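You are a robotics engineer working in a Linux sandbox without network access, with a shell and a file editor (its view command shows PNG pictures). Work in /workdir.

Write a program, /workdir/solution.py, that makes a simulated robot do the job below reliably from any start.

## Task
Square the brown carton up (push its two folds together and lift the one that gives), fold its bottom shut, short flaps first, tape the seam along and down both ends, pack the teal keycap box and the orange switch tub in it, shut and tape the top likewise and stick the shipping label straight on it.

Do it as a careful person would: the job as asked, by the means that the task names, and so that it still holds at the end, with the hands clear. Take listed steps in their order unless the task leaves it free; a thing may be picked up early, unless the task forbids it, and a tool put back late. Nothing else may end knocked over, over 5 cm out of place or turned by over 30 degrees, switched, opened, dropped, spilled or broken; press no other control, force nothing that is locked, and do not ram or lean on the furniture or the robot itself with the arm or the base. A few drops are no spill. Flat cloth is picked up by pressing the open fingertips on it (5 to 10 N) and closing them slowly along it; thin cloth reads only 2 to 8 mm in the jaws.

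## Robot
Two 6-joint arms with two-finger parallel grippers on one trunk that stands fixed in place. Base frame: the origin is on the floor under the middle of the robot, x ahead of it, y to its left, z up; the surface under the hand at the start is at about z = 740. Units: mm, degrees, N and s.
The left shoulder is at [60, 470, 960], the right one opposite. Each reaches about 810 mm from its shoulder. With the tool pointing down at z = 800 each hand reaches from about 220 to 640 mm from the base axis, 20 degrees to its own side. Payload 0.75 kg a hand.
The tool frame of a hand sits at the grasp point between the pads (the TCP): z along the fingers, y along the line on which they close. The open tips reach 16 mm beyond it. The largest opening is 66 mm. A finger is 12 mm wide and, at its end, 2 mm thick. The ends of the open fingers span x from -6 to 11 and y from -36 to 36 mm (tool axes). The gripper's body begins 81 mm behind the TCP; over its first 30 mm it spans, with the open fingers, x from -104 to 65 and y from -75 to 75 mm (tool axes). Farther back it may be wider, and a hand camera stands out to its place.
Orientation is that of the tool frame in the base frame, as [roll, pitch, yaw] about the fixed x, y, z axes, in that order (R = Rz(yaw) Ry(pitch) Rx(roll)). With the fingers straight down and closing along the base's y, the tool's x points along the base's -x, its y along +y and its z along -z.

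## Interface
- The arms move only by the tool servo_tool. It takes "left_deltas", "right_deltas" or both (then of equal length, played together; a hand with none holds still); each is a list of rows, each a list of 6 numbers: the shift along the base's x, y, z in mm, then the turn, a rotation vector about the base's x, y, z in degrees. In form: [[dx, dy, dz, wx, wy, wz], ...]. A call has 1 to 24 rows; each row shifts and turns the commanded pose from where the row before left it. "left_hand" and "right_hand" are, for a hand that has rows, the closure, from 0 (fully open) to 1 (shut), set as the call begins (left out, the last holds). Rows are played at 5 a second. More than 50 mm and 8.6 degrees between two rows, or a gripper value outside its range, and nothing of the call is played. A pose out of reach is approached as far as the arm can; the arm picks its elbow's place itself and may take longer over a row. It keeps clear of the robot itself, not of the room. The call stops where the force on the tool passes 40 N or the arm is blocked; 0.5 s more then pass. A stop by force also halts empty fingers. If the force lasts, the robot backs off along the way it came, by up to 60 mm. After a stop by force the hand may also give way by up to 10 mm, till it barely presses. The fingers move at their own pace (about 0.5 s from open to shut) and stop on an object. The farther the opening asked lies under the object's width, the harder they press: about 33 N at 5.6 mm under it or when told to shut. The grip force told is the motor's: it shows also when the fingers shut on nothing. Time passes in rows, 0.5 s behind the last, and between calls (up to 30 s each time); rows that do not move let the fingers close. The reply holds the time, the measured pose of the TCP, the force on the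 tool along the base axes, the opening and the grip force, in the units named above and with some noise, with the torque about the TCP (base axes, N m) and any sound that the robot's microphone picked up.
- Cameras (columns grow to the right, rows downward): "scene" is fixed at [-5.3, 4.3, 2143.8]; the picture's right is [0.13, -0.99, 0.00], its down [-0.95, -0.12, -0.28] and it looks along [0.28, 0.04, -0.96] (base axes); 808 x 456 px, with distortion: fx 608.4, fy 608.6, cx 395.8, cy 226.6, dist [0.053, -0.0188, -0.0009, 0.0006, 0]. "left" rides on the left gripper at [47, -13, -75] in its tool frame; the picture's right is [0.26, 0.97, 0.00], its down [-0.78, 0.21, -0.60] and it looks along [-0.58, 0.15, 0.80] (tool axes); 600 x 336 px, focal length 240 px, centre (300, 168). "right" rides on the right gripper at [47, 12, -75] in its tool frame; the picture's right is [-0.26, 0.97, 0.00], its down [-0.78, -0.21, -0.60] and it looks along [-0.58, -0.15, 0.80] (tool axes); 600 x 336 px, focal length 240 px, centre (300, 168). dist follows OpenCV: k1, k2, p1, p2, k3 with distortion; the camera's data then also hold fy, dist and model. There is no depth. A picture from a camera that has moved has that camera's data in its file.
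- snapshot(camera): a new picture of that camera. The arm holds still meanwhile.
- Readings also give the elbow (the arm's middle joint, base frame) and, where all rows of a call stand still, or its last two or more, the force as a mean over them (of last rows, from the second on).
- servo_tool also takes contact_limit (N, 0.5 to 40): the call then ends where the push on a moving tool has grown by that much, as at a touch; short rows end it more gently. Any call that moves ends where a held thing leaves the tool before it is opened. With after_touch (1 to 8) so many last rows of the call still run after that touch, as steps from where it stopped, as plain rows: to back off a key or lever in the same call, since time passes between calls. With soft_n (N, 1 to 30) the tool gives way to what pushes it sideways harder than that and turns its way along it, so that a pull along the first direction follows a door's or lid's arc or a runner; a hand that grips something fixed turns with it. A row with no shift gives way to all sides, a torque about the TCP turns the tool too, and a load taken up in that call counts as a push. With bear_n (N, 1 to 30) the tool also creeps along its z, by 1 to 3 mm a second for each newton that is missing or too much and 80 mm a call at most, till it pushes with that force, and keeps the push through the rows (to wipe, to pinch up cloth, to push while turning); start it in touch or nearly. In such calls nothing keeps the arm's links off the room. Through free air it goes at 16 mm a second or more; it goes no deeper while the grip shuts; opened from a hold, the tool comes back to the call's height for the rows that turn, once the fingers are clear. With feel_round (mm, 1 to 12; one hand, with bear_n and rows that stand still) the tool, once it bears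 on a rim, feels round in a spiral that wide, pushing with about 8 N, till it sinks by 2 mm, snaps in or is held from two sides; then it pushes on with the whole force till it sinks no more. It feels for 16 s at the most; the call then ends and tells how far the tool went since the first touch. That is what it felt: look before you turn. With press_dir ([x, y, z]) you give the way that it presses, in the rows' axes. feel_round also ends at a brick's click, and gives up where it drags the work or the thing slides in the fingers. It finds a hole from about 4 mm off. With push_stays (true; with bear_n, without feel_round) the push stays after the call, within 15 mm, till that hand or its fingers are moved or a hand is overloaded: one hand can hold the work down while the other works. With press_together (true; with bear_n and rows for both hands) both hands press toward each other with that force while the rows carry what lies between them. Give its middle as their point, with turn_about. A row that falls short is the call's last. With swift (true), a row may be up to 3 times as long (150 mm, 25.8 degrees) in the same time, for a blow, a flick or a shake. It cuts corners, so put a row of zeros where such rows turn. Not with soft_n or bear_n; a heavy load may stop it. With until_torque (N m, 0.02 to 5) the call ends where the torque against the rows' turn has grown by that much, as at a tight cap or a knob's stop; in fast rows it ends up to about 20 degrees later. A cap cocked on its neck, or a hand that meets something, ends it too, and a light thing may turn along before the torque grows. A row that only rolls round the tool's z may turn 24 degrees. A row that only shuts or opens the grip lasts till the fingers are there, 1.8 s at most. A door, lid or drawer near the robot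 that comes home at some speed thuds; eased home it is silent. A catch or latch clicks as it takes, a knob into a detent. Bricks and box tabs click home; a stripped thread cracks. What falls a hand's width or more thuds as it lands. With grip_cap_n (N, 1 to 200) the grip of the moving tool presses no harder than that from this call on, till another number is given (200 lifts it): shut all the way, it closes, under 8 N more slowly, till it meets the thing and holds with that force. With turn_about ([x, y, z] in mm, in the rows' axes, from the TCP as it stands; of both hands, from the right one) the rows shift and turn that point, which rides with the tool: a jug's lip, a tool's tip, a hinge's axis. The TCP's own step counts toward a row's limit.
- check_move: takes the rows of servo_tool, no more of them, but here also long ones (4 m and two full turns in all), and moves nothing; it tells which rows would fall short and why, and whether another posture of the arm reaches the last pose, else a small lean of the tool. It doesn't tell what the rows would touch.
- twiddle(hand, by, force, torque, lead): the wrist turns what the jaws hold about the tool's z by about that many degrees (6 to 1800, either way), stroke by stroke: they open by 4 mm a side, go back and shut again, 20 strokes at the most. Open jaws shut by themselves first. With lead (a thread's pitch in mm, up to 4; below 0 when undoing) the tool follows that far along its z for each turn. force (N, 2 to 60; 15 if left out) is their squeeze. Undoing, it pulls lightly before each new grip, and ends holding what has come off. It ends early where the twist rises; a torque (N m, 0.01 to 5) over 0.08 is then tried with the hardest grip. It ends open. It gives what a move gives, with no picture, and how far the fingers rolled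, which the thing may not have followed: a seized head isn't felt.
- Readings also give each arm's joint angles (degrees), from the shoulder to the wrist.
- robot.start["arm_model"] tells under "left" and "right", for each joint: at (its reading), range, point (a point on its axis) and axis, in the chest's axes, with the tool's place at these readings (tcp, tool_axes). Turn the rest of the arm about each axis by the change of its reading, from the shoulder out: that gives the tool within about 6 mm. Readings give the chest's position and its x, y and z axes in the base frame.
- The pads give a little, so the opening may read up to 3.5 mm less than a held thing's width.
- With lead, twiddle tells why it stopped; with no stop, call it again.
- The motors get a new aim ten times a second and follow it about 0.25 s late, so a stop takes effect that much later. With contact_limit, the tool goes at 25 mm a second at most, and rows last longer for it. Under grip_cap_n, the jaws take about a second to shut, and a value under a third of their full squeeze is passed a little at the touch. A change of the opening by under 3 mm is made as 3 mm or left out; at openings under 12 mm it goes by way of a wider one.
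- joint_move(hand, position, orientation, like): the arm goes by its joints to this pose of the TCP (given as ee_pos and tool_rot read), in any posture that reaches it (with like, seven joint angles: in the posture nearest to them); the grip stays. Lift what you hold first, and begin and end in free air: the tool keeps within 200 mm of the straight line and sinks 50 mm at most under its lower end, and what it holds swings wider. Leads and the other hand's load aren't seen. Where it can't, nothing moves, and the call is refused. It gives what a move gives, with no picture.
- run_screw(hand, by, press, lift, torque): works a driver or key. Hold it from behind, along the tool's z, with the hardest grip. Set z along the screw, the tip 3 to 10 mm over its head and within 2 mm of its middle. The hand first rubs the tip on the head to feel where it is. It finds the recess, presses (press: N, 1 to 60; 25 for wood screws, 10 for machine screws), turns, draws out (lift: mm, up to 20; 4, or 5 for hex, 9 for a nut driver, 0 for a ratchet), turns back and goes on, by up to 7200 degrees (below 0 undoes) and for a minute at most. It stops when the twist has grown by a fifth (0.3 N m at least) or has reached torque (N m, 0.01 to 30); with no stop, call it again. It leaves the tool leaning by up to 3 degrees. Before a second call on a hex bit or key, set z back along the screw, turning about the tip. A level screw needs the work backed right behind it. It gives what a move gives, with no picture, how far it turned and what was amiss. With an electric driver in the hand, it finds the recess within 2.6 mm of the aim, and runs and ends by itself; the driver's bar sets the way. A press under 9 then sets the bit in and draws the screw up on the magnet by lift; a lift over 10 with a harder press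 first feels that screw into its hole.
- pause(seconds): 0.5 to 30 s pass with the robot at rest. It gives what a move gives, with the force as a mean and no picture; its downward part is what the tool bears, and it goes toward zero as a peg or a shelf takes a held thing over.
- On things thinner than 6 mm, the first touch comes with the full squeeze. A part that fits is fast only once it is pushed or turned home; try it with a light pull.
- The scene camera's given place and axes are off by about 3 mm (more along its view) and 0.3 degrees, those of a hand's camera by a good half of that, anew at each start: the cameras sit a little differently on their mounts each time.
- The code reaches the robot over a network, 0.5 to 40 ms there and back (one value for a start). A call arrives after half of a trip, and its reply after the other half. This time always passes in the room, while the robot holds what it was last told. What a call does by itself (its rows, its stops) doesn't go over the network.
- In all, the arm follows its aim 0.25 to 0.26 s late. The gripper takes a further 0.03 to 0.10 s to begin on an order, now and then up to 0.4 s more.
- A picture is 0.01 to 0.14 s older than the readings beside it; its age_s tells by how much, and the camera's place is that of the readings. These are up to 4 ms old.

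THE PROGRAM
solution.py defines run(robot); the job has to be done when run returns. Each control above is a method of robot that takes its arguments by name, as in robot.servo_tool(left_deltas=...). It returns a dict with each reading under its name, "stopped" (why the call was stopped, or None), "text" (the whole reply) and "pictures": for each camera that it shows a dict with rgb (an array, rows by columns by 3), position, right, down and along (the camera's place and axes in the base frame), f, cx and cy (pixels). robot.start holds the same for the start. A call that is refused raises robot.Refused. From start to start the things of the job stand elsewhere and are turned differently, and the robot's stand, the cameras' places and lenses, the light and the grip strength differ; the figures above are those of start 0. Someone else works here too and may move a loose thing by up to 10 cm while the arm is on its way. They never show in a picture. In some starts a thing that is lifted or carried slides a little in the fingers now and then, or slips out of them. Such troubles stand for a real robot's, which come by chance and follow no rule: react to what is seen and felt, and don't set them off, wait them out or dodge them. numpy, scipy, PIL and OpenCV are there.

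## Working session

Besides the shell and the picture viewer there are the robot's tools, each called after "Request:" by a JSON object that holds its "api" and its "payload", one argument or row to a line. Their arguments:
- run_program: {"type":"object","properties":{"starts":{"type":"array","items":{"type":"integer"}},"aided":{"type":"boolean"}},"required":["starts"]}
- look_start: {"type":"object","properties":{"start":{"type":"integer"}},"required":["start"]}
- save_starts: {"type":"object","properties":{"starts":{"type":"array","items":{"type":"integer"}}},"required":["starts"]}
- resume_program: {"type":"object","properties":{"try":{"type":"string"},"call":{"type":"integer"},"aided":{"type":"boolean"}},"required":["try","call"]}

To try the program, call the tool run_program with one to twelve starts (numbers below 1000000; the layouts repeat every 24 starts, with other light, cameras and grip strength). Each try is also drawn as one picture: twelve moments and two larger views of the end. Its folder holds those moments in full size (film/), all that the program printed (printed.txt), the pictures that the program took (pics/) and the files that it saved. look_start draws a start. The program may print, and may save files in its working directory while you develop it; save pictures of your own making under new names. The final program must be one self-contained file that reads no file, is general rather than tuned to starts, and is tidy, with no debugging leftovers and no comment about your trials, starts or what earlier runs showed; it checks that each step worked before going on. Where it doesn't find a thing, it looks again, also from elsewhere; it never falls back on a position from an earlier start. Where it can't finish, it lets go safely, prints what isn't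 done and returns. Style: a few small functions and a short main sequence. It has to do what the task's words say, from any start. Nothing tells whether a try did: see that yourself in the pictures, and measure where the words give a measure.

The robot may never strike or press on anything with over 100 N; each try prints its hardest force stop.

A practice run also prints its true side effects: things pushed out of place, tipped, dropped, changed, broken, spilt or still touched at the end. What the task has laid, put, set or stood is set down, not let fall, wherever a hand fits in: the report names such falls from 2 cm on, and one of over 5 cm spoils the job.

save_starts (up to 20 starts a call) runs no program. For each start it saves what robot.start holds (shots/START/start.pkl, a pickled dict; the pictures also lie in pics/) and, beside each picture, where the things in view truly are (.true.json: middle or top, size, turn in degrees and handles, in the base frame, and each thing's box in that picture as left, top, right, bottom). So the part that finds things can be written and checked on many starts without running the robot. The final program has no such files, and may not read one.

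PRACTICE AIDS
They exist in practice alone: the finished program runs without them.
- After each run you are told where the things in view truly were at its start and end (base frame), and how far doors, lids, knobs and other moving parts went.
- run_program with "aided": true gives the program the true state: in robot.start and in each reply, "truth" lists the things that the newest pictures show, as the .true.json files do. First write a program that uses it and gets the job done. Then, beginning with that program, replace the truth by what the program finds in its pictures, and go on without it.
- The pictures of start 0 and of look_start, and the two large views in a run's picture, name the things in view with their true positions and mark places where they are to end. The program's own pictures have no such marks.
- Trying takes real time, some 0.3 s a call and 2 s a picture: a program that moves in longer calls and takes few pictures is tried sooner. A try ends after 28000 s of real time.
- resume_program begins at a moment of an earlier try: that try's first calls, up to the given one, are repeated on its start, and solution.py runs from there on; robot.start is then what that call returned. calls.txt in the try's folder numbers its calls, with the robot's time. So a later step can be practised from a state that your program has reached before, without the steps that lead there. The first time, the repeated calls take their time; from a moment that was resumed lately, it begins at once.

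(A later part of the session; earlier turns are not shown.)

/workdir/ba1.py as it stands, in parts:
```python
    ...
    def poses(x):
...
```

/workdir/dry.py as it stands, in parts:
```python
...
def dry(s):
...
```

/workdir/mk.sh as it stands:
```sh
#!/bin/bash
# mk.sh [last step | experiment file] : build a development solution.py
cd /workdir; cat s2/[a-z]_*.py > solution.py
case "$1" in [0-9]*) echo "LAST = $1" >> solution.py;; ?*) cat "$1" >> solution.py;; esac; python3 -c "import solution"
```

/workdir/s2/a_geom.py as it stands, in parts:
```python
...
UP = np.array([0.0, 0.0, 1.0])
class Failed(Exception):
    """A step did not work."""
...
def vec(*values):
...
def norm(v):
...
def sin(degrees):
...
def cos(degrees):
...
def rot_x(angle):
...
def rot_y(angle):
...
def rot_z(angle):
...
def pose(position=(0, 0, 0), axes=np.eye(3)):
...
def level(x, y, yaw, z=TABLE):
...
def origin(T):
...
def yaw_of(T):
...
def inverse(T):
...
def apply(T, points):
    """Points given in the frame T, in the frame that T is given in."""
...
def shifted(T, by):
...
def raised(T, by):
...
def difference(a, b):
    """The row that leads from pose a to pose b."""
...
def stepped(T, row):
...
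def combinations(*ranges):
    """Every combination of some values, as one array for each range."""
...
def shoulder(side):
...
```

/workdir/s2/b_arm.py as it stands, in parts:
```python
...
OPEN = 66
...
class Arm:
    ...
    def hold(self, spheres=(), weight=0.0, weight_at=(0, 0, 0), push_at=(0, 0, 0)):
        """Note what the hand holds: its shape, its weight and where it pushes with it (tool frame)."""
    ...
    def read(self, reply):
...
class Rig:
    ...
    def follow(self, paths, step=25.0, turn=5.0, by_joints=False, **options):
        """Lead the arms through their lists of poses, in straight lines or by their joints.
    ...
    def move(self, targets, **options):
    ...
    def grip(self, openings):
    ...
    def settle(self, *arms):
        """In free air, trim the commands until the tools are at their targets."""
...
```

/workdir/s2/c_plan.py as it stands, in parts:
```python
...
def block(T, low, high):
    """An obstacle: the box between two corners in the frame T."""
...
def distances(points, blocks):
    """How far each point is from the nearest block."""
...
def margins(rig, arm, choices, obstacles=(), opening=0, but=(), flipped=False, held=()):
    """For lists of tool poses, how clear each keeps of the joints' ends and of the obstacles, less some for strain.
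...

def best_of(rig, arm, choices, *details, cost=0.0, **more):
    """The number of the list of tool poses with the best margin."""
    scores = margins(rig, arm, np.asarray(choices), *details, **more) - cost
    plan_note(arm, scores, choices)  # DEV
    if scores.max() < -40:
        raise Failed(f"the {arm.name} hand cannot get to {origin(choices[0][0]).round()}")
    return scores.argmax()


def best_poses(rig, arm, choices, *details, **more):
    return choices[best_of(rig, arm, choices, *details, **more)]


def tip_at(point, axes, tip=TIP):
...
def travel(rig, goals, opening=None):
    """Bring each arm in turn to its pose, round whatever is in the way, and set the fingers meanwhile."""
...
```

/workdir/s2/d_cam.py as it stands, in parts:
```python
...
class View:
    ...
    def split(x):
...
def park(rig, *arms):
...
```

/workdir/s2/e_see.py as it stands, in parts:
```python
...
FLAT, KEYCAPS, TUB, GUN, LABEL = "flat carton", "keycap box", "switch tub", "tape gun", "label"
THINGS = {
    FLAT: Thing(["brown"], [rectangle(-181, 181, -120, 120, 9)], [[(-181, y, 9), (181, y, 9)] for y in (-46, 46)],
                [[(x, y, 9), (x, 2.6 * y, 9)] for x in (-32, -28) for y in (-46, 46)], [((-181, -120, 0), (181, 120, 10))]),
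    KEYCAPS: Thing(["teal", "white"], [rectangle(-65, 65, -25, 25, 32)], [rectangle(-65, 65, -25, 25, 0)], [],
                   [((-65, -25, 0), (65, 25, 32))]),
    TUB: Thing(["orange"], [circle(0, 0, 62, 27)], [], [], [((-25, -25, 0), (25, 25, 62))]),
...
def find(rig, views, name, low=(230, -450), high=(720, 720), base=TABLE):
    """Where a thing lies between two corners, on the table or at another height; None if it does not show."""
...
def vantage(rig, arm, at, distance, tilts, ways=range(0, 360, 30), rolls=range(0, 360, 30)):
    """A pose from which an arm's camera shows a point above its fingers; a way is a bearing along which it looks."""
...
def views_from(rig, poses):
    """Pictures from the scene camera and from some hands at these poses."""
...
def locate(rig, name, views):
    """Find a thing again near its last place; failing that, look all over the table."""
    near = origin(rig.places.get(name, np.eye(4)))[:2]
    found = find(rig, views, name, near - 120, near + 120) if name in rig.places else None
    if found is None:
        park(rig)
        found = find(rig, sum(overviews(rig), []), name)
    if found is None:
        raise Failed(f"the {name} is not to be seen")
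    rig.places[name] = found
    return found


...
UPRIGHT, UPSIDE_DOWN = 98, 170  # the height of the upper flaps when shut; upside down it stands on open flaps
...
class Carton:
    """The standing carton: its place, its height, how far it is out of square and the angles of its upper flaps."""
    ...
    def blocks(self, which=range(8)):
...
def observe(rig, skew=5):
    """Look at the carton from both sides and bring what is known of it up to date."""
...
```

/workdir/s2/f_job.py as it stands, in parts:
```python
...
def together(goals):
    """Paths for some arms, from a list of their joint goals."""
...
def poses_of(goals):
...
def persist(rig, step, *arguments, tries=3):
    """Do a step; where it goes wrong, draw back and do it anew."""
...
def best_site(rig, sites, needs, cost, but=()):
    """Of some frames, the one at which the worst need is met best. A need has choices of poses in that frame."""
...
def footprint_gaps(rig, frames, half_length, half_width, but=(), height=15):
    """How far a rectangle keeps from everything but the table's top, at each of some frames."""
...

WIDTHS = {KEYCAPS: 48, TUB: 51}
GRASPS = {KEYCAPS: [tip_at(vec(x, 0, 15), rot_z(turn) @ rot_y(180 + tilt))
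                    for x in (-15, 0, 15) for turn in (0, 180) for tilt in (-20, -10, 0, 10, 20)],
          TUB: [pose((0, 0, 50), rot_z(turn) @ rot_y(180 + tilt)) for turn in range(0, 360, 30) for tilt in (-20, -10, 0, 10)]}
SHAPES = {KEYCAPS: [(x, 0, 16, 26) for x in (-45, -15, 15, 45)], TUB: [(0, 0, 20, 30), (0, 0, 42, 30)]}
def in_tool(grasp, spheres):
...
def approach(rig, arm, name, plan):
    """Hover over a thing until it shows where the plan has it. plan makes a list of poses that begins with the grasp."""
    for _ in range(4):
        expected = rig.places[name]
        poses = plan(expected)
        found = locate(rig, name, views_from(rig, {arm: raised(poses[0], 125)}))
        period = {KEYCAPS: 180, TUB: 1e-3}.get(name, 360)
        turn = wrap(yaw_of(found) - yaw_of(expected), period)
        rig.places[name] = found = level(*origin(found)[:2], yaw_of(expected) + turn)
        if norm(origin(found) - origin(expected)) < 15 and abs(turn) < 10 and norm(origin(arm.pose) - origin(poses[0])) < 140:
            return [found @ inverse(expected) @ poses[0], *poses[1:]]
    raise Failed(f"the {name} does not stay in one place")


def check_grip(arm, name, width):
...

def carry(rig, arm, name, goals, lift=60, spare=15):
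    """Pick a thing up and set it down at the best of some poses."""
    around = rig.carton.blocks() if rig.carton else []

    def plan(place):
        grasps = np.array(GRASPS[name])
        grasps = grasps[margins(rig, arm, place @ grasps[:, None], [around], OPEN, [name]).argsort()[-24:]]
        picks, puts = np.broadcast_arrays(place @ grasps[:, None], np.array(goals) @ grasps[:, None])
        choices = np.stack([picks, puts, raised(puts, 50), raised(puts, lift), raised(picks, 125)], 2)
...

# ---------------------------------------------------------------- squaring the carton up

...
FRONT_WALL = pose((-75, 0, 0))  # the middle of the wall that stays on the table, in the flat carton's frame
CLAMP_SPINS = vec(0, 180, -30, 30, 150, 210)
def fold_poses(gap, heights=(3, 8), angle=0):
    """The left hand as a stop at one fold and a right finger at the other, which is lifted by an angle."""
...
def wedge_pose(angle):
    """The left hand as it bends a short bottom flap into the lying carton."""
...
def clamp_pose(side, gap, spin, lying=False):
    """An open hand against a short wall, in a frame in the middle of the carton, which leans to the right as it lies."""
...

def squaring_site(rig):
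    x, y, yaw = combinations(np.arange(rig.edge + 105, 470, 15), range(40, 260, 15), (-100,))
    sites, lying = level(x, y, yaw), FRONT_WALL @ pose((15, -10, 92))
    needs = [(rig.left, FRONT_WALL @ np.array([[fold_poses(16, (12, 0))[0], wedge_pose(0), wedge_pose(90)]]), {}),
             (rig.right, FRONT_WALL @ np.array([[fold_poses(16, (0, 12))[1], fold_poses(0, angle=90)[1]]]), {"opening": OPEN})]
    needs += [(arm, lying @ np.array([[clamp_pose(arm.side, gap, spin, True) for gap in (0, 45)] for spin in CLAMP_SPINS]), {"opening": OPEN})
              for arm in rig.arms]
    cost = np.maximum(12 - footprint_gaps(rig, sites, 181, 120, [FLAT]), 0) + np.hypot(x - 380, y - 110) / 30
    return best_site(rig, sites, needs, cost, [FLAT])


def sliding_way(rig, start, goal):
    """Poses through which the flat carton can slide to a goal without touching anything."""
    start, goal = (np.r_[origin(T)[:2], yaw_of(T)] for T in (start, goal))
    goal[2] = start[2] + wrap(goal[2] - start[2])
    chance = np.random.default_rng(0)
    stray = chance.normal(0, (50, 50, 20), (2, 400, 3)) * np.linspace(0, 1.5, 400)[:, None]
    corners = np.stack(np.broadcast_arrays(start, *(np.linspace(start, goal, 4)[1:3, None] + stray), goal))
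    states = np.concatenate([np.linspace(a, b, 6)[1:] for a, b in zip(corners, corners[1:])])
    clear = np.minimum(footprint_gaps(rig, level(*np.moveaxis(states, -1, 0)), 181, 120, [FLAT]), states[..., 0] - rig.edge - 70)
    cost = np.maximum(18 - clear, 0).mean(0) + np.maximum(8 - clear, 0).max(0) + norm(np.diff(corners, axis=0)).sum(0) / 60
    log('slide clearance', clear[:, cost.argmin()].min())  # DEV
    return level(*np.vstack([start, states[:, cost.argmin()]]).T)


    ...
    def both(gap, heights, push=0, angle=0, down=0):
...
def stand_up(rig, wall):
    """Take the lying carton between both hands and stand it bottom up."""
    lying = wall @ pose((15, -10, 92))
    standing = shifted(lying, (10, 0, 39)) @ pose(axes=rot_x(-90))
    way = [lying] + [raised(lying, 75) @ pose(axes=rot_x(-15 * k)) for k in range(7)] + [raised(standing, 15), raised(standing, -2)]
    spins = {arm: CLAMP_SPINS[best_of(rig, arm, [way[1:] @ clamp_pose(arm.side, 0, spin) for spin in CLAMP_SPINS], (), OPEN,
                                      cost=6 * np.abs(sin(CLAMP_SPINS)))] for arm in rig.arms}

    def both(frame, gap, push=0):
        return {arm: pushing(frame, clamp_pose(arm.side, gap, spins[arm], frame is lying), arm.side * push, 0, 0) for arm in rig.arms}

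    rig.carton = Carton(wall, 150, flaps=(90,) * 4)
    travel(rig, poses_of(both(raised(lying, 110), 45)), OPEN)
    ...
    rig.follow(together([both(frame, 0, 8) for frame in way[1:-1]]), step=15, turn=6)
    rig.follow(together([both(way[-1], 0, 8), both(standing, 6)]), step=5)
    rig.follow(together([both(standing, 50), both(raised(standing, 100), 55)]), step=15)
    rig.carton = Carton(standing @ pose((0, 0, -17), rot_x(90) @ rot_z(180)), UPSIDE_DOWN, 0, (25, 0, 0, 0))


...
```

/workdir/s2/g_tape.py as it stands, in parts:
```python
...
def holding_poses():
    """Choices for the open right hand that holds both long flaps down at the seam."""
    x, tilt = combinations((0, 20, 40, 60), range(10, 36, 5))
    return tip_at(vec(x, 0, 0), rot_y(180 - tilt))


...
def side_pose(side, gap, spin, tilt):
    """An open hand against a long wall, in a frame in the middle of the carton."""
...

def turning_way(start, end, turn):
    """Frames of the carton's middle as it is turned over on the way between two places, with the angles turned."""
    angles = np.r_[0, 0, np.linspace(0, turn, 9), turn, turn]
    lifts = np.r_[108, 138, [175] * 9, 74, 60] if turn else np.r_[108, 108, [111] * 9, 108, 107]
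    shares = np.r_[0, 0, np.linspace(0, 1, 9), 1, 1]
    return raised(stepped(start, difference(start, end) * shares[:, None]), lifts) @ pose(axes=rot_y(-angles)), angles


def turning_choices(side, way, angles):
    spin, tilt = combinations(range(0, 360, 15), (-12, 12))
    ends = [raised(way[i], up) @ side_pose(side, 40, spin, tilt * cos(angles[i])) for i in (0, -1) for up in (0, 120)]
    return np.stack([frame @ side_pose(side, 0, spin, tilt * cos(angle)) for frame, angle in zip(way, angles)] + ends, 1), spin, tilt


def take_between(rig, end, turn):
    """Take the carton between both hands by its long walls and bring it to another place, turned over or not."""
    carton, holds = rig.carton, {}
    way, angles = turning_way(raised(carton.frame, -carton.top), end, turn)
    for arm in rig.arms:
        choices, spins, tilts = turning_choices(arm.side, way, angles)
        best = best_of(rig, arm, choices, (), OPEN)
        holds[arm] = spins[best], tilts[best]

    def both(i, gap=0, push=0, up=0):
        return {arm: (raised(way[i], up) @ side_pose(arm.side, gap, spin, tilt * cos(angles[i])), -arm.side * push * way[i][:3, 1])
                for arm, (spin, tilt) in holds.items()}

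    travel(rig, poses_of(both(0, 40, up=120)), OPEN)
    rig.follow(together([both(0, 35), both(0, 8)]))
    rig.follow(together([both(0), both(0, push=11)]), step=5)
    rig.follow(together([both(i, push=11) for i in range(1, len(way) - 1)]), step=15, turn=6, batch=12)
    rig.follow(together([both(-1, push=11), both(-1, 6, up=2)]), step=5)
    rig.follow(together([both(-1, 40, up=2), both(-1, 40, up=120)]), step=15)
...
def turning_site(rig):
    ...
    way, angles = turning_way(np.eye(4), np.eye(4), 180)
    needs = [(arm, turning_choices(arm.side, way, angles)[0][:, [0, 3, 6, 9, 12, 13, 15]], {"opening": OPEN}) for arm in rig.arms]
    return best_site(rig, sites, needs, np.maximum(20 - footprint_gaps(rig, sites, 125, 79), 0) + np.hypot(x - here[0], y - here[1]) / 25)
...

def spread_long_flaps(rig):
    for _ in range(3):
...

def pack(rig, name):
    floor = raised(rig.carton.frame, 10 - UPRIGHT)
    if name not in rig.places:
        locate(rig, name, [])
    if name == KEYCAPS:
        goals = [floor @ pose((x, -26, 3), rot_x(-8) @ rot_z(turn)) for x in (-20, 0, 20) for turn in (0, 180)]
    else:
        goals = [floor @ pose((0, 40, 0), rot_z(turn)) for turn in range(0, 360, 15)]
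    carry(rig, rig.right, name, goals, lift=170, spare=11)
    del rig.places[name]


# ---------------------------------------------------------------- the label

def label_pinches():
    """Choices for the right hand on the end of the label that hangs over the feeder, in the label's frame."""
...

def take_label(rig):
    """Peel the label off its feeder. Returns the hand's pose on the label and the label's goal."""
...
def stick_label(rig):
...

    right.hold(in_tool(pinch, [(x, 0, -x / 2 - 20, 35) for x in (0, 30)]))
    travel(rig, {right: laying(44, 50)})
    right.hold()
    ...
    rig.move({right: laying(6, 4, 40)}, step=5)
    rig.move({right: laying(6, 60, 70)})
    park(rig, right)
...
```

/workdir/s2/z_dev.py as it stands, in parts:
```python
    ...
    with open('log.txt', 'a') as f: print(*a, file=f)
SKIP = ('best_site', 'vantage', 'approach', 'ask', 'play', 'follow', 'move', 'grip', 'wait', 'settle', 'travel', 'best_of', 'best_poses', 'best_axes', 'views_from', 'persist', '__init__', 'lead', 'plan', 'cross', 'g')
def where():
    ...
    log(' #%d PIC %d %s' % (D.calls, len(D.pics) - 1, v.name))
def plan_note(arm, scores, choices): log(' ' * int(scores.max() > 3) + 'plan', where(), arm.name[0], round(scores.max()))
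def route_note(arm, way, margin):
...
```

```bash
cd /workdir && python3 - <<'EOF'
s=open('s2/g_tape.py').read()
s=s.replace('''    x, tilt = combinations((0, 20, 40, 60), range(10, 36, 5))
    return tip_at(vec(x, 0, 0), rot_y(180 - tilt))''','''    x, tilt, way = combinations((20, 40, 60), range(10, 36, 5), (0, 15, 30))
    return tip_at(vec(x, 0, 0), rot_z(way) @ rot_y(180 - tilt))[x - 3 * tilt * cos(2 * way) > -15]''')
s=s.replace('''    ends = [raised(way[i], up) @ side_pose(side, 40, spin, tilt * cos(angles[i])) for i in (0, -1) for up in (0, 120)]
    return np.stack([frame @ side_pose(side, 0, spin, tilt * cos(angle)) for frame, angle in zip(way, angles)] + ends, 1), spin, tilt
''','''    stations = [(0, 40, 120), (0, 40, 0), *((i, 0, 0) for i in range(0, len(way), 2)), (-1, 40, 0), (-1, 40, 120)]
    return np.stack([raised(way[i], up) @ side_pose(side, gap, spin, tilt * cos(angles[i])) for i, gap, up in stations], 1), spin, tilt
''')
s=s.replace("turning_choices(arm.side, way, angles)[0][:, [0, 3, 6, 9, 12, 13, 15]]","turning_choices(arm.side, way, angles)[0]")
open('s2/g_tape.py','w').write(s)
s=open('s2/f_job.py').read()
a=s.index('def squaring_site'); b=s.index('def sliding_way')
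s=s[:a]+'''def standing_way(wall):
    """Frames of the carton's middle from lying to standing."""
    lying = wall @ pose((15, -10, 92))
    standing = shifted(lying, (10, 0, 39)) @ pose(axes=rot_x(-90))
    return [lying, *(raised(lying, 75) @ pose(axes=rot_x(-15 * k)) for k in range(7)), raised(standing, 15), raised(standing, -2)]


def clamp_choices(side, way):
    return np.array([[way[i] @ clamp_pose(side, gap, spin, i == 0) for i, gap in ((0, 45), (0, 0), (3, 0), (5, 0), (-1, 0), (-1, 40))]
                     for spin in CLAMP_SPINS])


def squaring_site(rig):
    x, y, yaw = combinations(np.arange(rig.edge + 105, 470, 15), range(40, 260, 15), (-100,))
    sites = level(x, y, yaw)
    needs = [(rig.left, FRONT_WALL @ np.array([[fold_poses(16, (12, 0))[0], wedge_pose(0), wedge_pose(90)]]), {}),
             (rig.right, FRONT_WALL @ np.array([[fold_poses(16, (0, 12))[1], fold_poses(0, angle=90)[1]]]), {"opening": OPEN})]
    needs += [(arm, clamp_choices(arm.side, standing_way(FRONT_WALL)), {"opening": OPEN}) for arm in rig.arms]
    cost = np.maximum(12 - footprint_gaps(rig, sites, 181, 120, [FLAT]), 0) + np.hypot(x - 380, y - 110) / 30
    return best_site(rig, sites, needs, cost, [FLAT])


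'''+s[b:]
a=s.index('    lying = wall @ pose((15, -10, 92))\n    standing = shifted(lying, (10, 0, 39)) @ pose(axes=rot_x(-90))\n    way = [lying]'); b=s.index('    def both(frame, gap, push=0):')
s=s[:a]+'''    lying, *_, standing = way = standing_way(wall)
    spins = {arm: CLAMP_SPINS[best_of(rig, arm, clamp_choices(arm.side, way), (), OPEN, cost=6 * np.abs(sin(CLAMP_SPINS)))]
             for arm in rig.arms}

'''+s[b:]
s=s.replace('''    rig.follow(together([both(way[-1], 0, 8), both(standing, 6)]), step=5)
    rig.follow(together([both(standing, 50), both(raised(standing, 100), 55)]), step=15)
    rig.carton = Carton(standing @ pose((0, 0, -17), rot_x(90) @ rot_z(180)), UPSIDE_DOWN, 0, (25, 0, 0, 0))''','''    rig.follow(together([both(standing, 0, 8), both(raised(standing, 2), 6)]), step=5)
    rig.follow(together([both(raised(standing, 5), 40), both(raised(standing, 100), 55)]), step=15)
    rig.carton = Carton(standing @ pose((0, 0, -17), rot_x(90) @ rot_z(180)), UPSIDE_DOWN, 0, (25, 0, 0, 0))''')
open('s2/f_job.py','w').write(s)
EOF
python3 dry.py 2 1 8 13 17 21
```

```text
start 2 edge 294.0
    plan carry:1088 r -1
    site squaring_site:1185 [399.  70.] -100 margins [16, 9, 11, 11] cost 1
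    slide clearance 35.0
    site taping_site:1471 [394.   5.] 27 margins [14, 4, 20, 16, 1, 20] cost 0
    site turning_site:1645 [394.  10.] 0 margins [14, 14] cost 0
    site taping_site:1471 [394.   5.] 27 margins [14, 4, 20, 16, 1, 20] cost 0
    plan pusher:1322 l -2
    route stick_label:1715 r 4 -94
    route stick_label:1715 r 4 -94
    TROUBLE stick_label the right arm finds no clear way #356 [('dry', 55), ('stick_label', 1715)]
    calls 356 cpu 8 carry/r/room:1
start 1 edge 194.0
    site squaring_site:1185 [374.  85.] -100 margins [16, 5, 12, 11] cost 1
    slide clearance 13.41044772456543
    site taping_site:1471 [344.  35.] 33 margins [2, 3, 20, 17, 1, 20] cost 2
    site turning_site:1645 [340.  30.] 0 margins [14, 14] cost 0
    site taping_site:1471 [344.  35.] 33 margins [2, 3, 20, 17, 1, 20] cost 2
    plan carry:1088 r -20
    calls 393 cpu 8 
start 8 edge 250.0
    site squaring_site:1185 [370.  85.] -100 margins [16, 7, 12, 11] cost 1
    slide clearance 22.746188103460554
    site taping_site:1471 [398.   5.] 27 margins [13, 4, 20, 16, 0, 20] cost 0
    site turning_site:1645 [390.  10.] 0 margins [14, 14] cost 0
    site taping_site:1471 [398.   5.] 27 margins [13, 4, 20, 16, 0, 20] cost 0
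    plan pusher:1322 l -2
    calls 390 cpu 7 
start 13 edge 194.0
    site squaring_site:1185 [314. 100.] -100 margins [15, 9, 11, 10] cost 26
    slide clearance -12.241330885134523
    plan stand_up:1276 l -1
    site taping_site:1471 [380.  50.] 27 margins [9, 6, 20, 17, 6, 20] cost 2
    site turning_site:1645 [320.  50.] 0 margins [14, -3] cost 2
    plan take_between:1623 r -9
    plan take_between:1623 r -3
    site taping_site:1471 [380.  50.] 27 margins [9, 6, 20, 17, 6, 20] cost 2
    plan carry:1088 r -999
    TROUBLE pack the right hand cannot get to [ 474. -340.  790.] #235 [('pack', 1674), ('carry', 1088)]
pack: the right hand cannot get to [ 474. -340.  790.]; trying again
    plan carry:1088 r -999
    TROUBLE pack the right hand cannot get to [ 474. -340.  790.] #239 [('pack', 1674), ('carry', 1088)]
pack: the right hand cannot get to [ 474. -340.  790.]; trying again
    plan carry:1088 r -999
    TROUBLE pack the right hand cannot get to [ 474. -340.  790.] #243 [('pack', 1674), ('carry', 1088)]
    TROUBLE fill the right hand cannot get to [ 474. -340.  790.] #243 [('pack', 1674), ('carry', 1088)]
    calls 243 cpu 6 take_between/r/label:-4
start 17 edge 250.0
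    site squaring_site:1185 [370.  85.] -100 margins [16, 7, 12, 11] cost 1
    slide clearance 18.32944435408373
    site taping_site:1471 [398.   5.] 27 margins [13, 4, 20, 16, 0, 20] cost 0
    site turning_site:1645 [390.  30.] 0 margins [14, 4] cost 1
    site taping_site:1471 [398.   5.] 27 margins [13, 4, 20, 16, 0, 20] cost 0
    plan pusher:1322 l -2
    plan take_label:1695 r 0
    calls 404 cpu 8 stick_label/r/room:1
start 21 edge 198.0
    plan carry:1088 r -999
    TROUBLE set_aside the right hand cannot get to [518.  20. 790.] #21 [('set_aside', 1135), ('carry', 1088)]
set_aside: the right hand cannot get to [518.  20. 790.]; trying again
    plan carry:1088 r -999
    TROUBLE set_aside the right hand cannot get to [518.  20. 790.] #36 [('set_aside', 1135), ('carry', 1088)]
set_aside: the right hand cannot get to [518.  20. 790.]; trying again
    plan carry:1088 r -999
    TROUBLE set_aside the right hand cannot get to [518.  20. 790.] #51 [('set_aside', 1135), ('carry', 1088)]
    TROUBLE clear_table the right hand cannot get to [518.  20. 790.] #51 [('set_aside', 1135), ('carry', 1088)]
    calls 51 cpu 1 
```

```bash
cd /workdir && cat lay.py | head -40; ls v | tail -20; ls shots | tr '\n' ' '
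```

```text
from an import *
import json
def things(s):
    T={}
    for f in glob.glob(f'shots/{s}/pics/*.true.json'):
        for t in json.load(open(f))['things']: T[t['name']]=t
    return T
if __name__=='__main__':
  o=[]
  for s in range(24):
    st=pickle.load(open(f'shots/{s}/start.pkl','rb')); P=st['pictures']['scene']; T=things(s)
    im=rect(P,campose(P),pose((0,0,0),rot_z(-90)),-700,520,120,800,740,3.6,0)
    px=lambda p:(int((700-p[1])/3.6),int((800-p[0])/3.6))
    def box(c,sz,yaw,col):
        R=rot_z(yaw)[:2,:2]; cv2.polylines(im,[np.array([px(np.array(c[:2])+R@(np.array(sz[:2])/2*k)) for k in([1,1],[1,-1],[-1,-1],[-1,1])])],True,col,1)
    for n,col in(('teal keycap box',(255,255,0)),('orange switch tub',(0,128,255)),('label feeder',(0,0,0)),('shipping label',(255,255,255)),('blue tape gun',(255,0,0))):
        if n in T: box(T[n]['centre'],T[n]['size'],T[n]['yaw'],col)
    t=T['brown carton inside']; u=rot_z(t['yaw'])[:,0]; v=np.cross(UP,u); c=np.array(t['top'])+40*v
    box(c+75*u,(360,241),t['yaw'],(0,0,255)); cv2.circle(im,px(c+255*u),4,(0,255,0),-1); cv2.circle(im,px((380,0)),3,(255,0,255),-1)
    o.append(im); print(s,(c+75*u)[:2].round(),t['yaw'],end=' | ')
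  cv2.imwrite('v/a.png',mont(o,5,1,list(range(24))))
  print(things(0)['blue tape gun'])
a.png
b.png
0 1 10 11 12 13 14 15 16 17 18 19 2 20 21 22 23 24 25 3 4 48 49 5 6 7 8 9 
```

```bash
cd /workdir && python3 lay.py | cut -c1-900; python3 -c "
import cv2; print(cv2.imread('/workdir/v/a.png').shape)"
```

```text
0 [394. 155.] -69.0 | 1 [421. 141.] -52.0 | 2 [520. 271.] -174.0 | 3 [396. 196.] -114.0 | 4 [490. 221.] -54.0 | 5 [439. 301.] -120.0 | 6 [362. 299.] -73.0 | 7 [446. 195.] -90.0 | 8 [472. 170.] 14.0 | 9 [505. 170.] -95.0 | 10 [524. 327.] 8.0 | 11 [412. 129.] -59.0 | 12 [464. 198.] -78.0 | 13 [375. 168.] -117.0 | 14 [401. 218.] -74.0 | 15 [446. 195.] -90.0 | 16 [432. 211.] -98.0 | 17 [490. 319.] -116.0 | 18 [459. 282.] -169.0 | 19 [483. 275.] 177.0 | 20 [496. 195.] -90.0 | 21 [339.  96.] -104.0 | 22 [484. 226.] -3.0 | 23 [535. 235.] -99.0 | {'name': 'blue tape gun', 'centre': [443.0, 502.0, 769.0], 'size': [307.0, 125.0, 58.0], 'yaw': 17.0, 'tilt': 0, 'foot_top_z': [740.0, 798.0], 'handles': [[359.0, 459.0, 769.0]], 'box': [418, 47, 493, 212]}
(945, 1695, 3)
```

View /workdir/v/a.png

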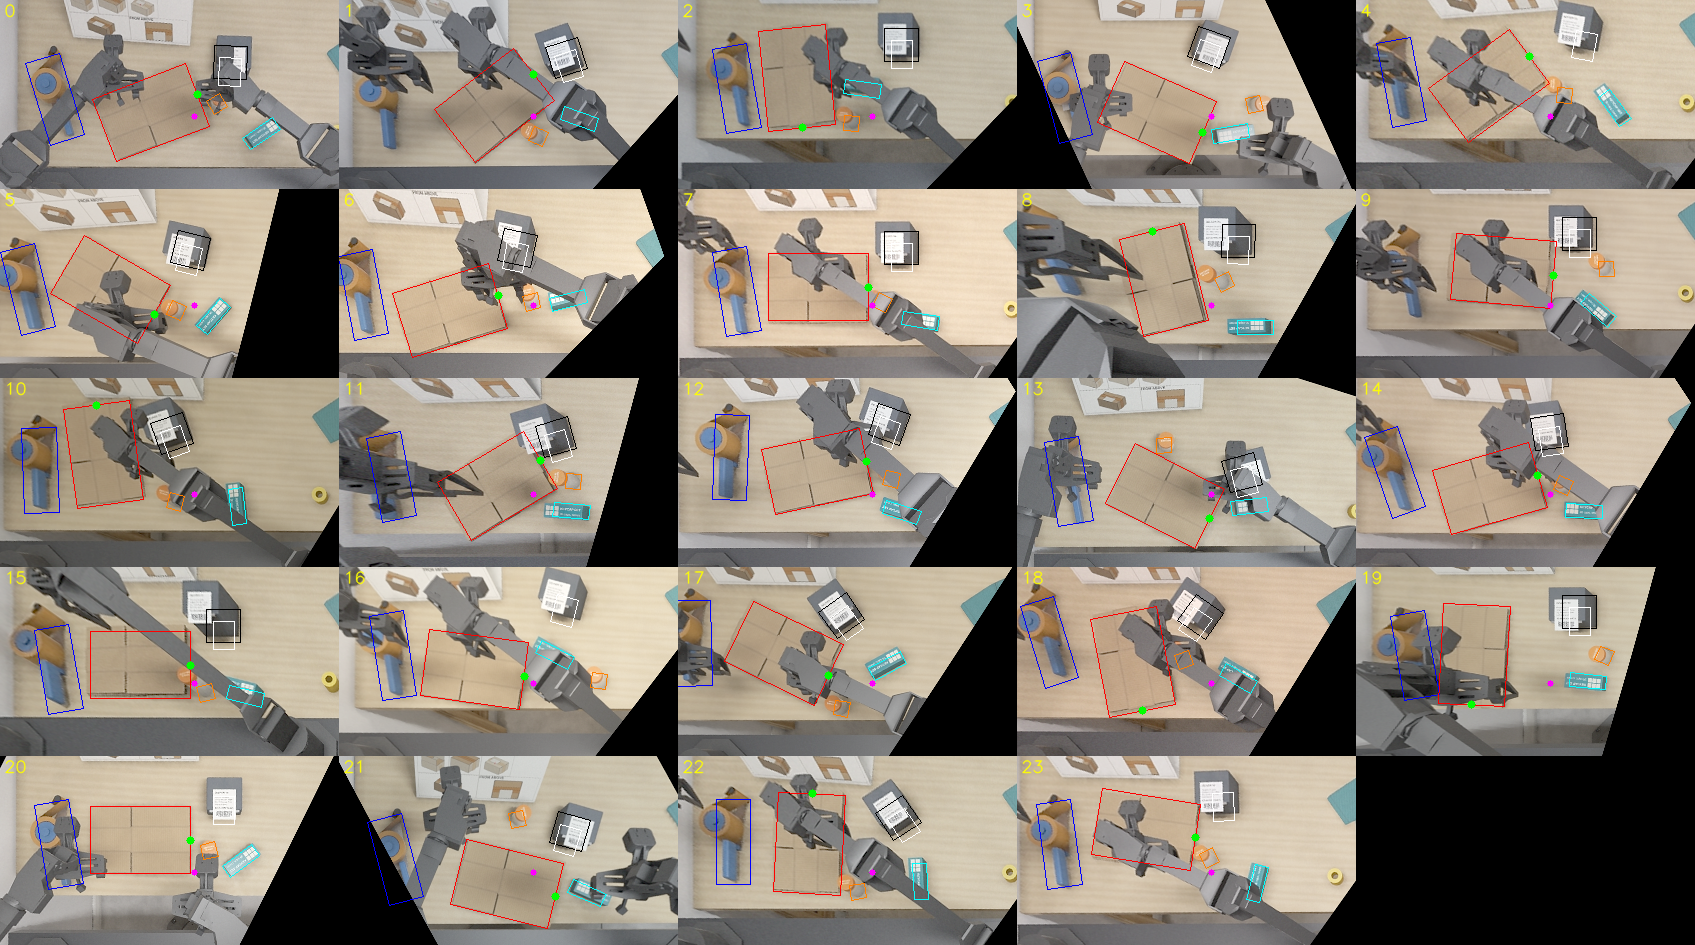

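```bash
cd /workdir && python3 - <<'EOF'
s=open('s2/f_job.py').read()
a=s.index('def carry('); b=s.index('# ---------------------------------------------------------------- squaring the carton up')
s=s[:a]+'''def carry(rig, arm, name, goals, entry=60 * UP, spare=15):
    """Pick a thing up and set it down at the best of some poses, to which it comes from a given offset."""
    around, grasps = rig.carton.blocks() if rig.carton else [], np.array(GRASPS[name])
    puts = np.array(goals) @ grasps[:, None]
    scores = margins(rig, arm, np.stack([puts, raised(puts, 45), shifted(puts, entry)], 2), [around] * 3, WIDTHS[name] + spare, [name])

    def plan(place):
        picks = np.stack([raised(place @ grasps, up) for up in (0, HOVER)], 1)
        both = np.minimum(margins(rig, arm, picks, [around], OPEN, [name]), scores.max(1))
        best = pick_best(arm, both)
        return picks[best, 0], puts[best, scores[best].argmax()]

    pick, put = approach(rig, arm, name, plan)
    grasp = inverse(rig.places[name]) @ pick
    rig.move({arm: raised(pick, 45)})
    rig.settle(arm)
    rig.move({arm: pick}, step=10)
    rig.grip({arm: 0})
    check_grip(arm, name, WIDTHS[name])
    arm.hold(in_tool(grasp, SHAPES[name]))
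    place = rig.places.pop(name)
    try:
        rig.move({arm: raised(pick, 50)}, step=15)
        travel(rig, {arm: shifted(put, entry)})
        rig.settle(arm)
        rig.follow({arm: [raised(put, 45), raised(put, 22)]}, step=15)
        rig.settle(arm)
        check_grip(arm, name, WIDTHS[name])
        rig.move({arm: put}, step=6)
        place = put @ inverse(grasp)
    finally:
        arm.hold()
        rig.places[name] = place
    rig.grip({arm: min(WIDTHS[name] + spare, OPEN)})
    rig.follow({arm: [raised(put, 45), shifted(put, entry)]}, step=15)


def free_spots(rig, name, xs, ys, wish, arms):
    """Poses for a thing near a wished place, on the bare table or on the flat carton, within reach of some arms."""
    spots = level(*combinations(xs, ys, range(0, 180, 30)))
    half = vec(*THINGS[name].boxes[0][1][:2])
    things = [block(T, (-75, -65, -9), (100, 65, 9)) for T in rig.places.values()]
    clutter = rig.clutter[(distances(rig.clutter, things) > 0) & (rig.clutter[:, 1] < ys[-1] + 120)][::3]
    bare = (np.abs(apply(inverse(spots), clutter)[..., :2]) - half).max(-1).min(-1)
    on_flat = (np.abs(apply(inverse(rig.places.get(FLAT, np.eye(4))), origin(spots))[:, :2]) < (175, 115) - half[0]).all(1)
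    gap = np.where(on_flat, np.minimum(footprint_gaps(rig, spots, *half, [name, FLAT]), 55), footprint_gaps(rig, spots, *half, [name]))
    stretch = sum(np.maximum(norm((origin(spots) - shoulder(arm.side))[:, :2]) - 570, 0) for arm in arms)
    best = (np.minimum(np.minimum(bare, 25), gap - 45) - norm(origin(spots)[:, :2] - wish) / 8 - stretch).argmax()
    return [spots[best] @ pose((0, 0, 9 * on_flat[best]), rot_z(turn)) for turn in range(0, 360, 180 if name == KEYCAPS else 45)]


def set_aside(rig, name):
    """Move a thing to the right of where the carton is handled, by way of the left hand if need be."""
    picks = np.stack([raised(rig.places[name] @ np.array(GRASPS[name]), up) for up in (0, HOVER)], 1)
    if margins(rig, rig.right, picks, (), OPEN, [name]).max() < 3:
        spots = free_spots(rig, name, np.arange(rig.edge + 40, 520, 20), range(-140, 100, 20), (380, -20), rig.arms)
        carry(rig, rig.left, name, spots)
        park(rig, rig.left)
    wish = (rig.edge + 130, -330) if name == KEYCAPS else (rig.edge + 260, -330)
    carry(rig, rig.right, name, free_spots(rig, name, np.arange(rig.edge + 40, 620, 20), range(-440, -230, 20), wish, [rig.right]))


'''+s[b:]
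s=s.replace('''WIDTHS = {KEYCAPS: 48, TUB: 51}
''','''HOVER = 125
WIDTHS = {KEYCAPS: 48, TUB: 51}
''')
s=s.replace("raised(poses[0], 125)","raised(poses[0], HOVER)")
s=s.replace("        rig.places[name] = found = level(*origin(found)[:2], yaw_of(expected) + turn)","        rig.places[name] = found = pose(origin(found), rot_z(yaw_of(expected) + turn))")
s=s.replace("range(40, 260, 15), (-100,))","range(40, 260, 15), (-100, -108, -116))")
s=s.replace("np.hypot(x - 380, y - 110) / 30","norm(vec(x - 380, y - 110, 8 * (yaw + 100))) / 30")
open('s2/f_job.py','w').write(s)

s=open('s2/c_plan.py').read()
a=s.index('def best_of('); b=s.index('def best_poses')
s=s[:a]+'''def pick_best(arm, scores):
    plan_note(arm, scores)  # DEV
    if scores.max() < -40:
        raise Failed(f"the {arm.name} hand cannot get to where it is needed")
    return scores.argmax()


def best_of(rig, arm, choices, *details, cost=0.0):
    """The number of the list of tool poses with the best margin."""
    return pick_best(arm, margins(rig, arm, np.asarray(choices), *details) - cost)


'''+s[b:]
open('s2/c_plan.py','w').write(s)
s=open('s2/z_dev.py').read()
s=s.replace("def plan_note(arm, scores, choices)","def plan_note(arm, scores)").replace("SKIP = (","SKIP = ('pick_best', ")
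open('s2/z_dev.py','w').write(s)
s=open('s2/e_see.py').read()
s=s.replace('''    near = origin(rig.places.get(name, np.eye(4)))[:2]
    found = find(rig, views, name, near - 120, near + 120) if name in rig.places else None''','''    near = origin(rig.places.get(name, np.eye(4)))
    found = find(rig, views, name, near[:2] - 120, near[:2] + 120, near[2]) if name in rig.places else None''')
open('s2/e_see.py','w').write(s)

s=open('s2/g_tape.py').read()
a=s.index('def turning_way'); b=s.index('def spread_long_flaps')
s=s[:a]+'''def turning_way(start, end):
    """Frames of the carton's middle as it is lifted, turned over and set down, with the angles turned."""
    angles = np.r_[[0] * 4, np.linspace(0, 180, 9), 180, 180]
    lifts = np.r_[108, 138, 155, 170, [175] * 9, 74, 60]
    shares = np.r_[0, np.linspace(0, 1, 4), [1] * 10]
    return raised(stepped(start, difference(start, end) * shares[:, None]), lifts) @ pose(axes=rot_y(-angles)), angles


def turning_choices(side, way, angles):
    spin, tilt = combinations(range(0, 360, 15), (-12, 12))
    stations = [(0, 40, 120), (0, 40, 0), *((i, 0, 0) for i in range(0, len(way), 2)), (-1, 40, 0), (-1, 40, 120)]
    return np.stack([raised(way[i], up) @ side_pose(side, gap, spin, tilt * cos(angles[i])) for i, gap, up in stations], 1), spin, tilt


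def turning_site(rig):
    x, y, yaw = combinations(np.arange(max(rig.edge + 100, 320), 440, 20), range(-30, 160, 20), (-10, 0, 10))
    sites, here = level(x, y, yaw), origin(rig.carton.frame)
    needs = [(arm, turning_choices(arm.side, *turning_way(np.eye(4), np.eye(4)))[0][:, 4:], {"opening": OPEN}) for arm in rig.arms]
    cost = np.maximum(20 - footprint_gaps(rig, sites, 125, 79), 0) + norm(vec(x - here[0], y - here[1], 4 * yaw)) / 25
    return best_site(rig, sites, needs, cost)


def turn_over(rig):
    """Take the carton between both hands by its long walls and set it down the other way up."""
    site, holds = turning_site(rig), {}
    way, angles = turning_way(raised(rig.carton.frame, -UPSIDE_DOWN), site)
    for arm in rig.arms:
        choices, spins, tilts = turning_choices(arm.side, way, angles)
        best = best_of(rig, arm, choices, (), OPEN)
        holds[arm] = spins[best], tilts[best]

    def both(i, gap=0, push=0, up=0):
        return {arm: (raised(way[i], up) @ side_pose(arm.side, gap, spin, tilt * cos(angles[i])), -arm.side * push * way[i][:3, 1])
                for arm, (spin, tilt) in holds.items()}

    travel(rig, poses_of(both(0, 40, up=120)), OPEN)
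    rig.follow(together([both(0, 35), both(0, 8)]))
    rig.follow(together([both(0), both(0, push=11)]), step=5)
    rig.follow(together([both(i, push=11) for i in range(1, len(way) - 1)]), step=15, turn=6, batch=12)
    rig.follow(together([both(-1, push=11), both(-1, 6, up=2)]), step=5)
    rig.follow(together([both(-1, 40, up=2), both(-1, 40, up=120)]), step=15)
    rig.carton = Carton(site, UPRIGHT)
    observe(rig)


'''+s[b:]
a=s.index('def pack('); b=s.index('# ---------------------------------------------------------------- the label')
s=s[:a]+'''def pack(rig, name):
    floor = raised(rig.carton.frame, 10 - UPRIGHT)
    if name == KEYCAPS:
        y, goals = -24, [pose((x, 0, 3), rot_x(-8) @ rot_z(turn)) for x in (-20, 0, 20) for turn in (0, 180)]
    else:
        y, goals = 38, [pose((x, 0, 0), rot_z(turn)) for x in (-25, 0, 25) for turn in range(0, 360, 15)]
    carry(rig, rig.right, name, floor @ shifted(np.array(goals), (0, y, 0)), 120 * UP - y * floor[:3, 1], spare=10)
    del rig.places[name]


'''+s[b:]
a=s.index('def take_label('); b=s.index('    right.hold(in_tool(pinch, [(x, 0')
s=s[:a]+'''def laying_pose(pinch, angle, up=0, back=0):
    """The hand that holds the label by one end while the other end lies in its place."""
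    return shifted(pinch, (86 - 86 * cos(angle) - back, 0, 86 * sin(angle) + up))


def take_label(rig):
    """Peel the label off its feeder. Returns the hand's pose on the label and the label's goal."""
    arm, carton = rig.right, rig.carton
    at = raised(rig.places[LABEL], 75)
    label = raised(locate(rig, LABEL, views_from(rig, {arm: vantage(rig, arm, origin(at), 230, (0, 15, 30))})), 75)
    goals, pinches = zip(*itertools.product([carton.frame, carton.frame @ pose(axes=rot_z(180))], label_pinches()))
    back = pose((0, 0, -45))
    choices = [[label @ pinch, label @ pinch @ back, goal @ laying_pose(pinch, 6), label @ shifted(pinch, (-32, 0, 80)),
                goal @ laying_pose(pinch, 44, 35), goal @ laying_pose(pinch, 6, 50, 60)] for goal, pinch in zip(goals, pinches)]
    best = best_of(rig, arm, choices, [carton.blocks()] * 4, 14, [LABEL])
    pinch, before, _, peeled, *_ = choices[best]
    travel(rig, {arm: raised(before, 40)}, 22)
    rig.move({arm: before})
    rig.settle(arm)
    rig.move({arm: pinch}, step=6)
    rig.settle(arm)
    rig.grip({arm: 0})
    rig.move({arm: peeled}, step=6, batch=4)
    return pinches[best], goals[best]


def stick_label(rig):
    (left, right), carton = rig.arms, rig.carton
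    pinch, goal = persist(rig, take_label)

    def laying(angle, up=0, back=0):
        return goal @ laying_pose(pinch, angle, up, back)

'''+s[b:]
s=s.replace("travel(rig, {right: laying(44, 50)})","travel(rig, {right: laying(44, 35)})").replace("laying(6, 60, 70)","laying(6, 50, 60)")
open('s2/g_tape.py','w').write(s)
EOF
python3 dry.py 2 1 8 13 17 21
```

```text
start 2 edge 294.0
    site squaring_site:1190 [399.  70.] -100 margins [16, 9, 11, 11] cost 1
    slide clearance 35.0
    site taping_site:1476 [394.   5.] 27 margins [14, 4, 20, 16, 1, 20] cost 0
    site turning_site:1627 [394.  10.] 0 margins [16, 16] cost 0
    site taping_site:1476 [394.   5.] 27 margins [14, 4, 20, 16, 1, 20] cost 0
    plan pusher:1327 l -2
    calls 382 cpu 9 
start 1 edge 194.0
    site squaring_site:1190 [374.  85.] -100 margins [16, 5, 12, 11] cost 1
    slide clearance 13.41044772456543
    site taping_site:1476 [344.  35.] 33 margins [2, 3, 20, 17, 1, 20] cost 2
    site turning_site:1627 [340.  30.] 0 margins [15, 16] cost 0
    plan turn_over:1636 l -20
    site taping_site:1476 [344.  35.] 33 margins [2, 3, 20, 17, 1, 20] cost 2
    calls 385 cpu 11 turn_over/l/furn1:-12 turn_over/l/room:1
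start 8 edge 250.0
    site squaring_site:1190 [370.  85.] -100 margins [16, 7, 12, 11] cost 1
    slide clearance 22.746188103460554
    site taping_site:1476 [398.   5.] 27 margins [13, 4, 20, 16, 0, 20] cost 0
    site turning_site:1627 [390.  10.] 0 margins [16, 16] cost 0
    site taping_site:1476 [398.   5.] 27 margins [13, 4, 20, 16, 0, 20] cost 0
    plan pusher:1327 l -2
    calls 383 cpu 10 
start 13 edge 194.0
    site squaring_site:1190 [314. 100.] -100 margins [15, 9, 11, 10] cost 26
    slide clearance -12.241330885134523
    plan stand_up:1281 l -1
    site taping_site:1476 [380.  50.] 27 margins [9, 6, 20, 17, 6, 20] cost 2
    site turning_site:1627 [340. 130.] -10 margins [7, 0] cost 4
    plan turn_over:1636 l 3
    plan turn_over:1636 r -36
    site taping_site:1476 [380.  50.] 27 margins [9, 6, 20, 17, 6, 20] cost 2
    plan pusher:1327 l -17
    calls 393 cpu 11 carry/l/flat carton:-11 carry/r/flat carton:2 turn_over/r/label:-31
start 17 edge 250.0
    site squaring_site:1190 [370.  85.] -100 margins [16, 7, 12, 11] cost 1
    slide clearance 18.32944435408373
    site taping_site:1476 [398.   5.] 27 margins [13, 4, 20, 16, 0, 20] cost 0
    site turning_site:1627 [390.  10.] 0 margins [16, 11] cost 0
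    site taping_site:1476 [398.   5.] 27 margins [13, 4, 20, 16, 0, 20] cost 0
    plan pusher:1327 l -2
    plan take_label:1695 r 0
    calls 395 cpu 9 
start 21 edge 198.0
    site squaring_site:1190 [348.  40.] -100 margins [3, 9, 11, 11] cost 3
    slide clearance 13.004726631007657
    site taping_site:1476 [344.   5.] 27 margins [4, 8, 20, 16, 7, 20] cost 2
    site turning_site:1627 [340.  10.] 0 margins [15, 15] cost 0
    plan turn_over:1636 r -1
    site taping_site:1476 [344.   5.] 27 margins [4, 8, 20, 16, 7, 20] cost 2
    plan take_label:1695 r 0
    calls 390 cpu 12 carry/l/flat carton:-11 carry/r/flat carton:2 wedge_open/l/tape gun:-1
```

```bash
cd /workdir && python3 - <<'EOF'
s=open('s2/g_tape.py').read()
a=s.index('def turning_way'); b=s.index('    def both(i, gap=0, push=0, up=0):')
s=s[:a]+'''def turning_way(start, end, turn):
    """Frames of the carton's middle as it is lifted, turned by an angle and set down, with the angles turned."""
    angles = np.r_[[0] * 4, np.linspace(0, turn, 9), turn, turn]
    lifts = np.r_[108, 138, 155, 170, [175] * 9, 74, 60] if turn else np.r_[130, [140] * 13, 128]
    shares = np.r_[0, np.linspace(0, 1, 4), [1] * 10]
    return raised(stepped(start, difference(start, end) * shares[:, None]), lifts) @ pose(axes=rot_y(-angles)), angles


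def turning_choices(side, way, angles):
    spin, tilt = combinations(range(0, 360, 15), (-12, 12))
    stations = [(0, 40, 120), (0, 40, 0), *((i, 0, 0) for i in range(0, len(way), 2)), (-1, 40, 0), (-1, 40, 120)]
    return np.stack([raised(way[i], up) @ side_pose(side, gap, spin, tilt * cos(angles[i])) for i, gap, up in stations], 1), spin, tilt


def turning_site(rig):
    x, y, yaw = combinations(np.arange(max(rig.edge + 100, 320), 440, 20), range(-30, 160, 20), (-10, 0, 10))
    sites, here = level(x, y, yaw), origin(rig.carton.frame)
    needs = [(arm, turning_choices(arm.side, *turning_way(np.eye(4), np.eye(4), 180))[0], {"opening": OPEN}) for arm in rig.arms]
    cost = np.maximum(20 - footprint_gaps(rig, sites, 125, 79), 0) + norm(vec(x - here[0], y - here[1], 4 * yaw)) / 25
    return best_site(rig, sites, needs, cost)


def take_between(rig, site, turn):
    """Take the upside-down carton between both hands by its long walls and set it down at a site, turned over or not."""
    way, angles = turning_way(raised(rig.carton.frame, -UPSIDE_DOWN), site, turn)
    holds = {}
    for arm in rig.arms:
        choices, spins, tilts = turning_choices(arm.side, way, angles)
        best = best_of(rig, arm, choices, (), OPEN)
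        holds[arm] = spins[best], tilts[best]

'''+s[b:]
s=s.replace('''    rig.carton = Carton(site, UPRIGHT)
    observe(rig)
''','''    rig.carton = Carton(site, UPRIGHT) if turn else Carton(site, UPSIDE_DOWN, 0, rig.carton.flaps)
    observe(rig)


def turn_over(rig):
    site = turning_site(rig)
    way = turning_way(raised(rig.carton.frame, -UPSIDE_DOWN), site, 180)
    if min(margins(rig, arm, turning_choices(arm.side, *way)[0], (), OPEN).max() for arm in rig.arms) < 5:
        take_between(rig, site, 0)
    take_between(rig, site, 180)
''')
open('s2/g_tape.py','w').write(s)
EOF
cat > t_s.py <<'EOF'
exec(open('dry.py').read().split("if __name__")[0])
LAST=2
rig=dry(13)
print({k:(np.int32(origin(T)[:2]),int(yaw_of(T))) for k,T in rig.places.items()})
needs = [(rig.left, FRONT_WALL @ np.array([[T]]), {}) for T in (fold_poses(16, (12, 0))[0], wedge_pose(0), wedge_pose(90))]+[(rig.right, FRONT_WALL @ np.array([[T]]), {"opening": OPEN}) for T in (fold_poses(16, (0, 12))[1], fold_poses(0, angle=90)[1])]
needs += [(arm, clamp_choices(arm.side, standing_way(FRONT_WALL)), {"opening": OPEN}) for arm in rig.arms]
for x,y,yaw in ((340,165,-100),(340,150,-100),(320,150,-92),(310,140,-88),(360,165,-110),(375,168,-117)):
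    S=level(x,y,yaw); print(x,y,yaw,footprint_gaps(rig,S[None],181,120,[FLAT]),[round(margins(rig, a, S @ c, but=[FLAT], **d).max()) for a, c, d in needs])
EOF
python3 t_s.py
```

```text
start 13 edge 194.0
    calls 32 cpu 0 carry/l/flat carton:-11 carry/r/flat carton:2
{'flat carton': (array([372, 170], dtype=int32), -117), 'tape gun': (array([425, 511], dtype=int32), 10), 'label': (array([ 425, -119], dtype=int32), 14), 'keycap box': (array([ 314, -340], dtype=int32), 0), 'switch tub': (array([ 474, -339], dtype=int32), -90)}
340 165 -100 [15.4] [6, -20, 16, 18, -999, -18, 10]
340 150 -100 [7.7] [14, -23, 16, 17, -999, -14, 10]
320 150 -92 [18.8] [16, -14, 0, 19, -999, -15, 3]
310 140 -88 [8.8] [14, -15, -24, 19, -999, -11, -1]
360 165 -110 [10.3] [14, -22, 17, 17, -999, -16, -1]
375 168 -117 [10.9] [19, -29, 17, 18, -999, -7, -999]
```

```bash
cd /workdir && python3 dry.py 1 13 21 | grep -v "^    site taping" && ./mk.sh && cat sh.py lg.sh post.sh && ls runs | tail -3
```

```text
start 1 edge 194.0
    site squaring_site:1190 [374.  85.] -100 margins [16, 5, 12, 11] cost 1
    slide clearance 13.41044772456543
    site turning_site:1627 [340.  30.] 0 margins [14, 14] cost 0
    calls 394 cpu 14 
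start 13 edge 194.0
    site squaring_site:1190 [314. 100.] -100 margins [15, 9, 11, 10] cost 26
    slide clearance -12.241330885134523
    plan stand_up:1281 l -1
    site turning_site:1627 [340. 130.] -10 margins [4, 0] cost 4
    plan take_between:1636 r 0
    plan pusher:1327 l -17
    calls 402 cpu 15 carry/l/flat carton:-11 carry/r/flat carton:2 take_between/r/label:2
start 21 edge 198.0
    site squaring_site:1190 [348.  40.] -100 margins [3, 9, 11, 11] cost 3
    slide clearance 13.004726631007657
    site turning_site:1627 [340.  10.] 0 margins [14, 14] cost 0
    plan take_label:1703 r 0
    calls 400 cpu 14 carry/l/flat carton:-11 carry/r/flat carton:2 wedge_open/l/tape gun:-1
# sh.py first last [cols scale] : montage of pictures of the latest run
from an import *
import os
if os.path.exists("v/a.png"): os.remove("v/a.png")
D=load(os.environ.get('RUN')); a=sys.argv[1:]
idx=eval('list(range(len(D["pics"])))[%s]'%a[0]) if ':' in a[0] else eval('[%s]'%a[0])
cols=int(a[1]) if len(a)>1 else 3; sc=float(a[2]) if len(a)>2 else 0.9
o=[]
for i in idx:
    p=D['pics'][i]; im=p['rgb'][...,::-1]
    if p['cam']=='scene':
        P=dict(f=p['focal'][0],cx=p['centre'][0],cy=p['centre'][1]); c=proj(P,p['pose'],vec(400,130,860)); k=P['f']/np.linalg.norm(p['pose'][:3,3]-[400,130,860])*float(os.environ.get('Z',1.5))
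        im=cv2.warpAffine(im,np.array([[k,0,c[0]-300*k],[0,k,c[1]-168*k]]),(600,336),flags=cv2.INTER_CUBIC|cv2.WARP_INVERSE_MAP)
    o.append((255*(im/255.)**.75).astype(np.uint8))
cv2.imwrite('v/a.png',mont(o,cols,sc,['%d %s #%d'%(i,D['pics'][i]['cam'],D['pics'][i]['call']) for i in idx]))
#!/bin/bash
d=${RUN:-$(ls -d /workdir/runs/* | tail -1)}; cat $d/log.txt | sed -e "s,snap \([0-9]\),PIC \1," -e 's/\. / /g; s/\.\]/]/g; s/  */ /g; s/\[ /[/g; s/ \]/]/g' -e 's/ [a-z]*f=-\?0\b//g' -e 's/ w6[56]\.[0-9]//g; s/ w0\.[0-9]//g; s/ [br]w=[0-9]*//g; s/ t[0-9]* n/ n/' | cut -c1-${W:-200}
#!/bin/bash
# collect calibrations of the latest runs
cd /workdir; for f in runs/*/cal.pkl; do s=${f%/cal.pkl}; s=${s##*start}; [ -f cal/$s.pkl ] || cp $f cal/$s.pkl; done
066_start2
066_start21
066_start8
```

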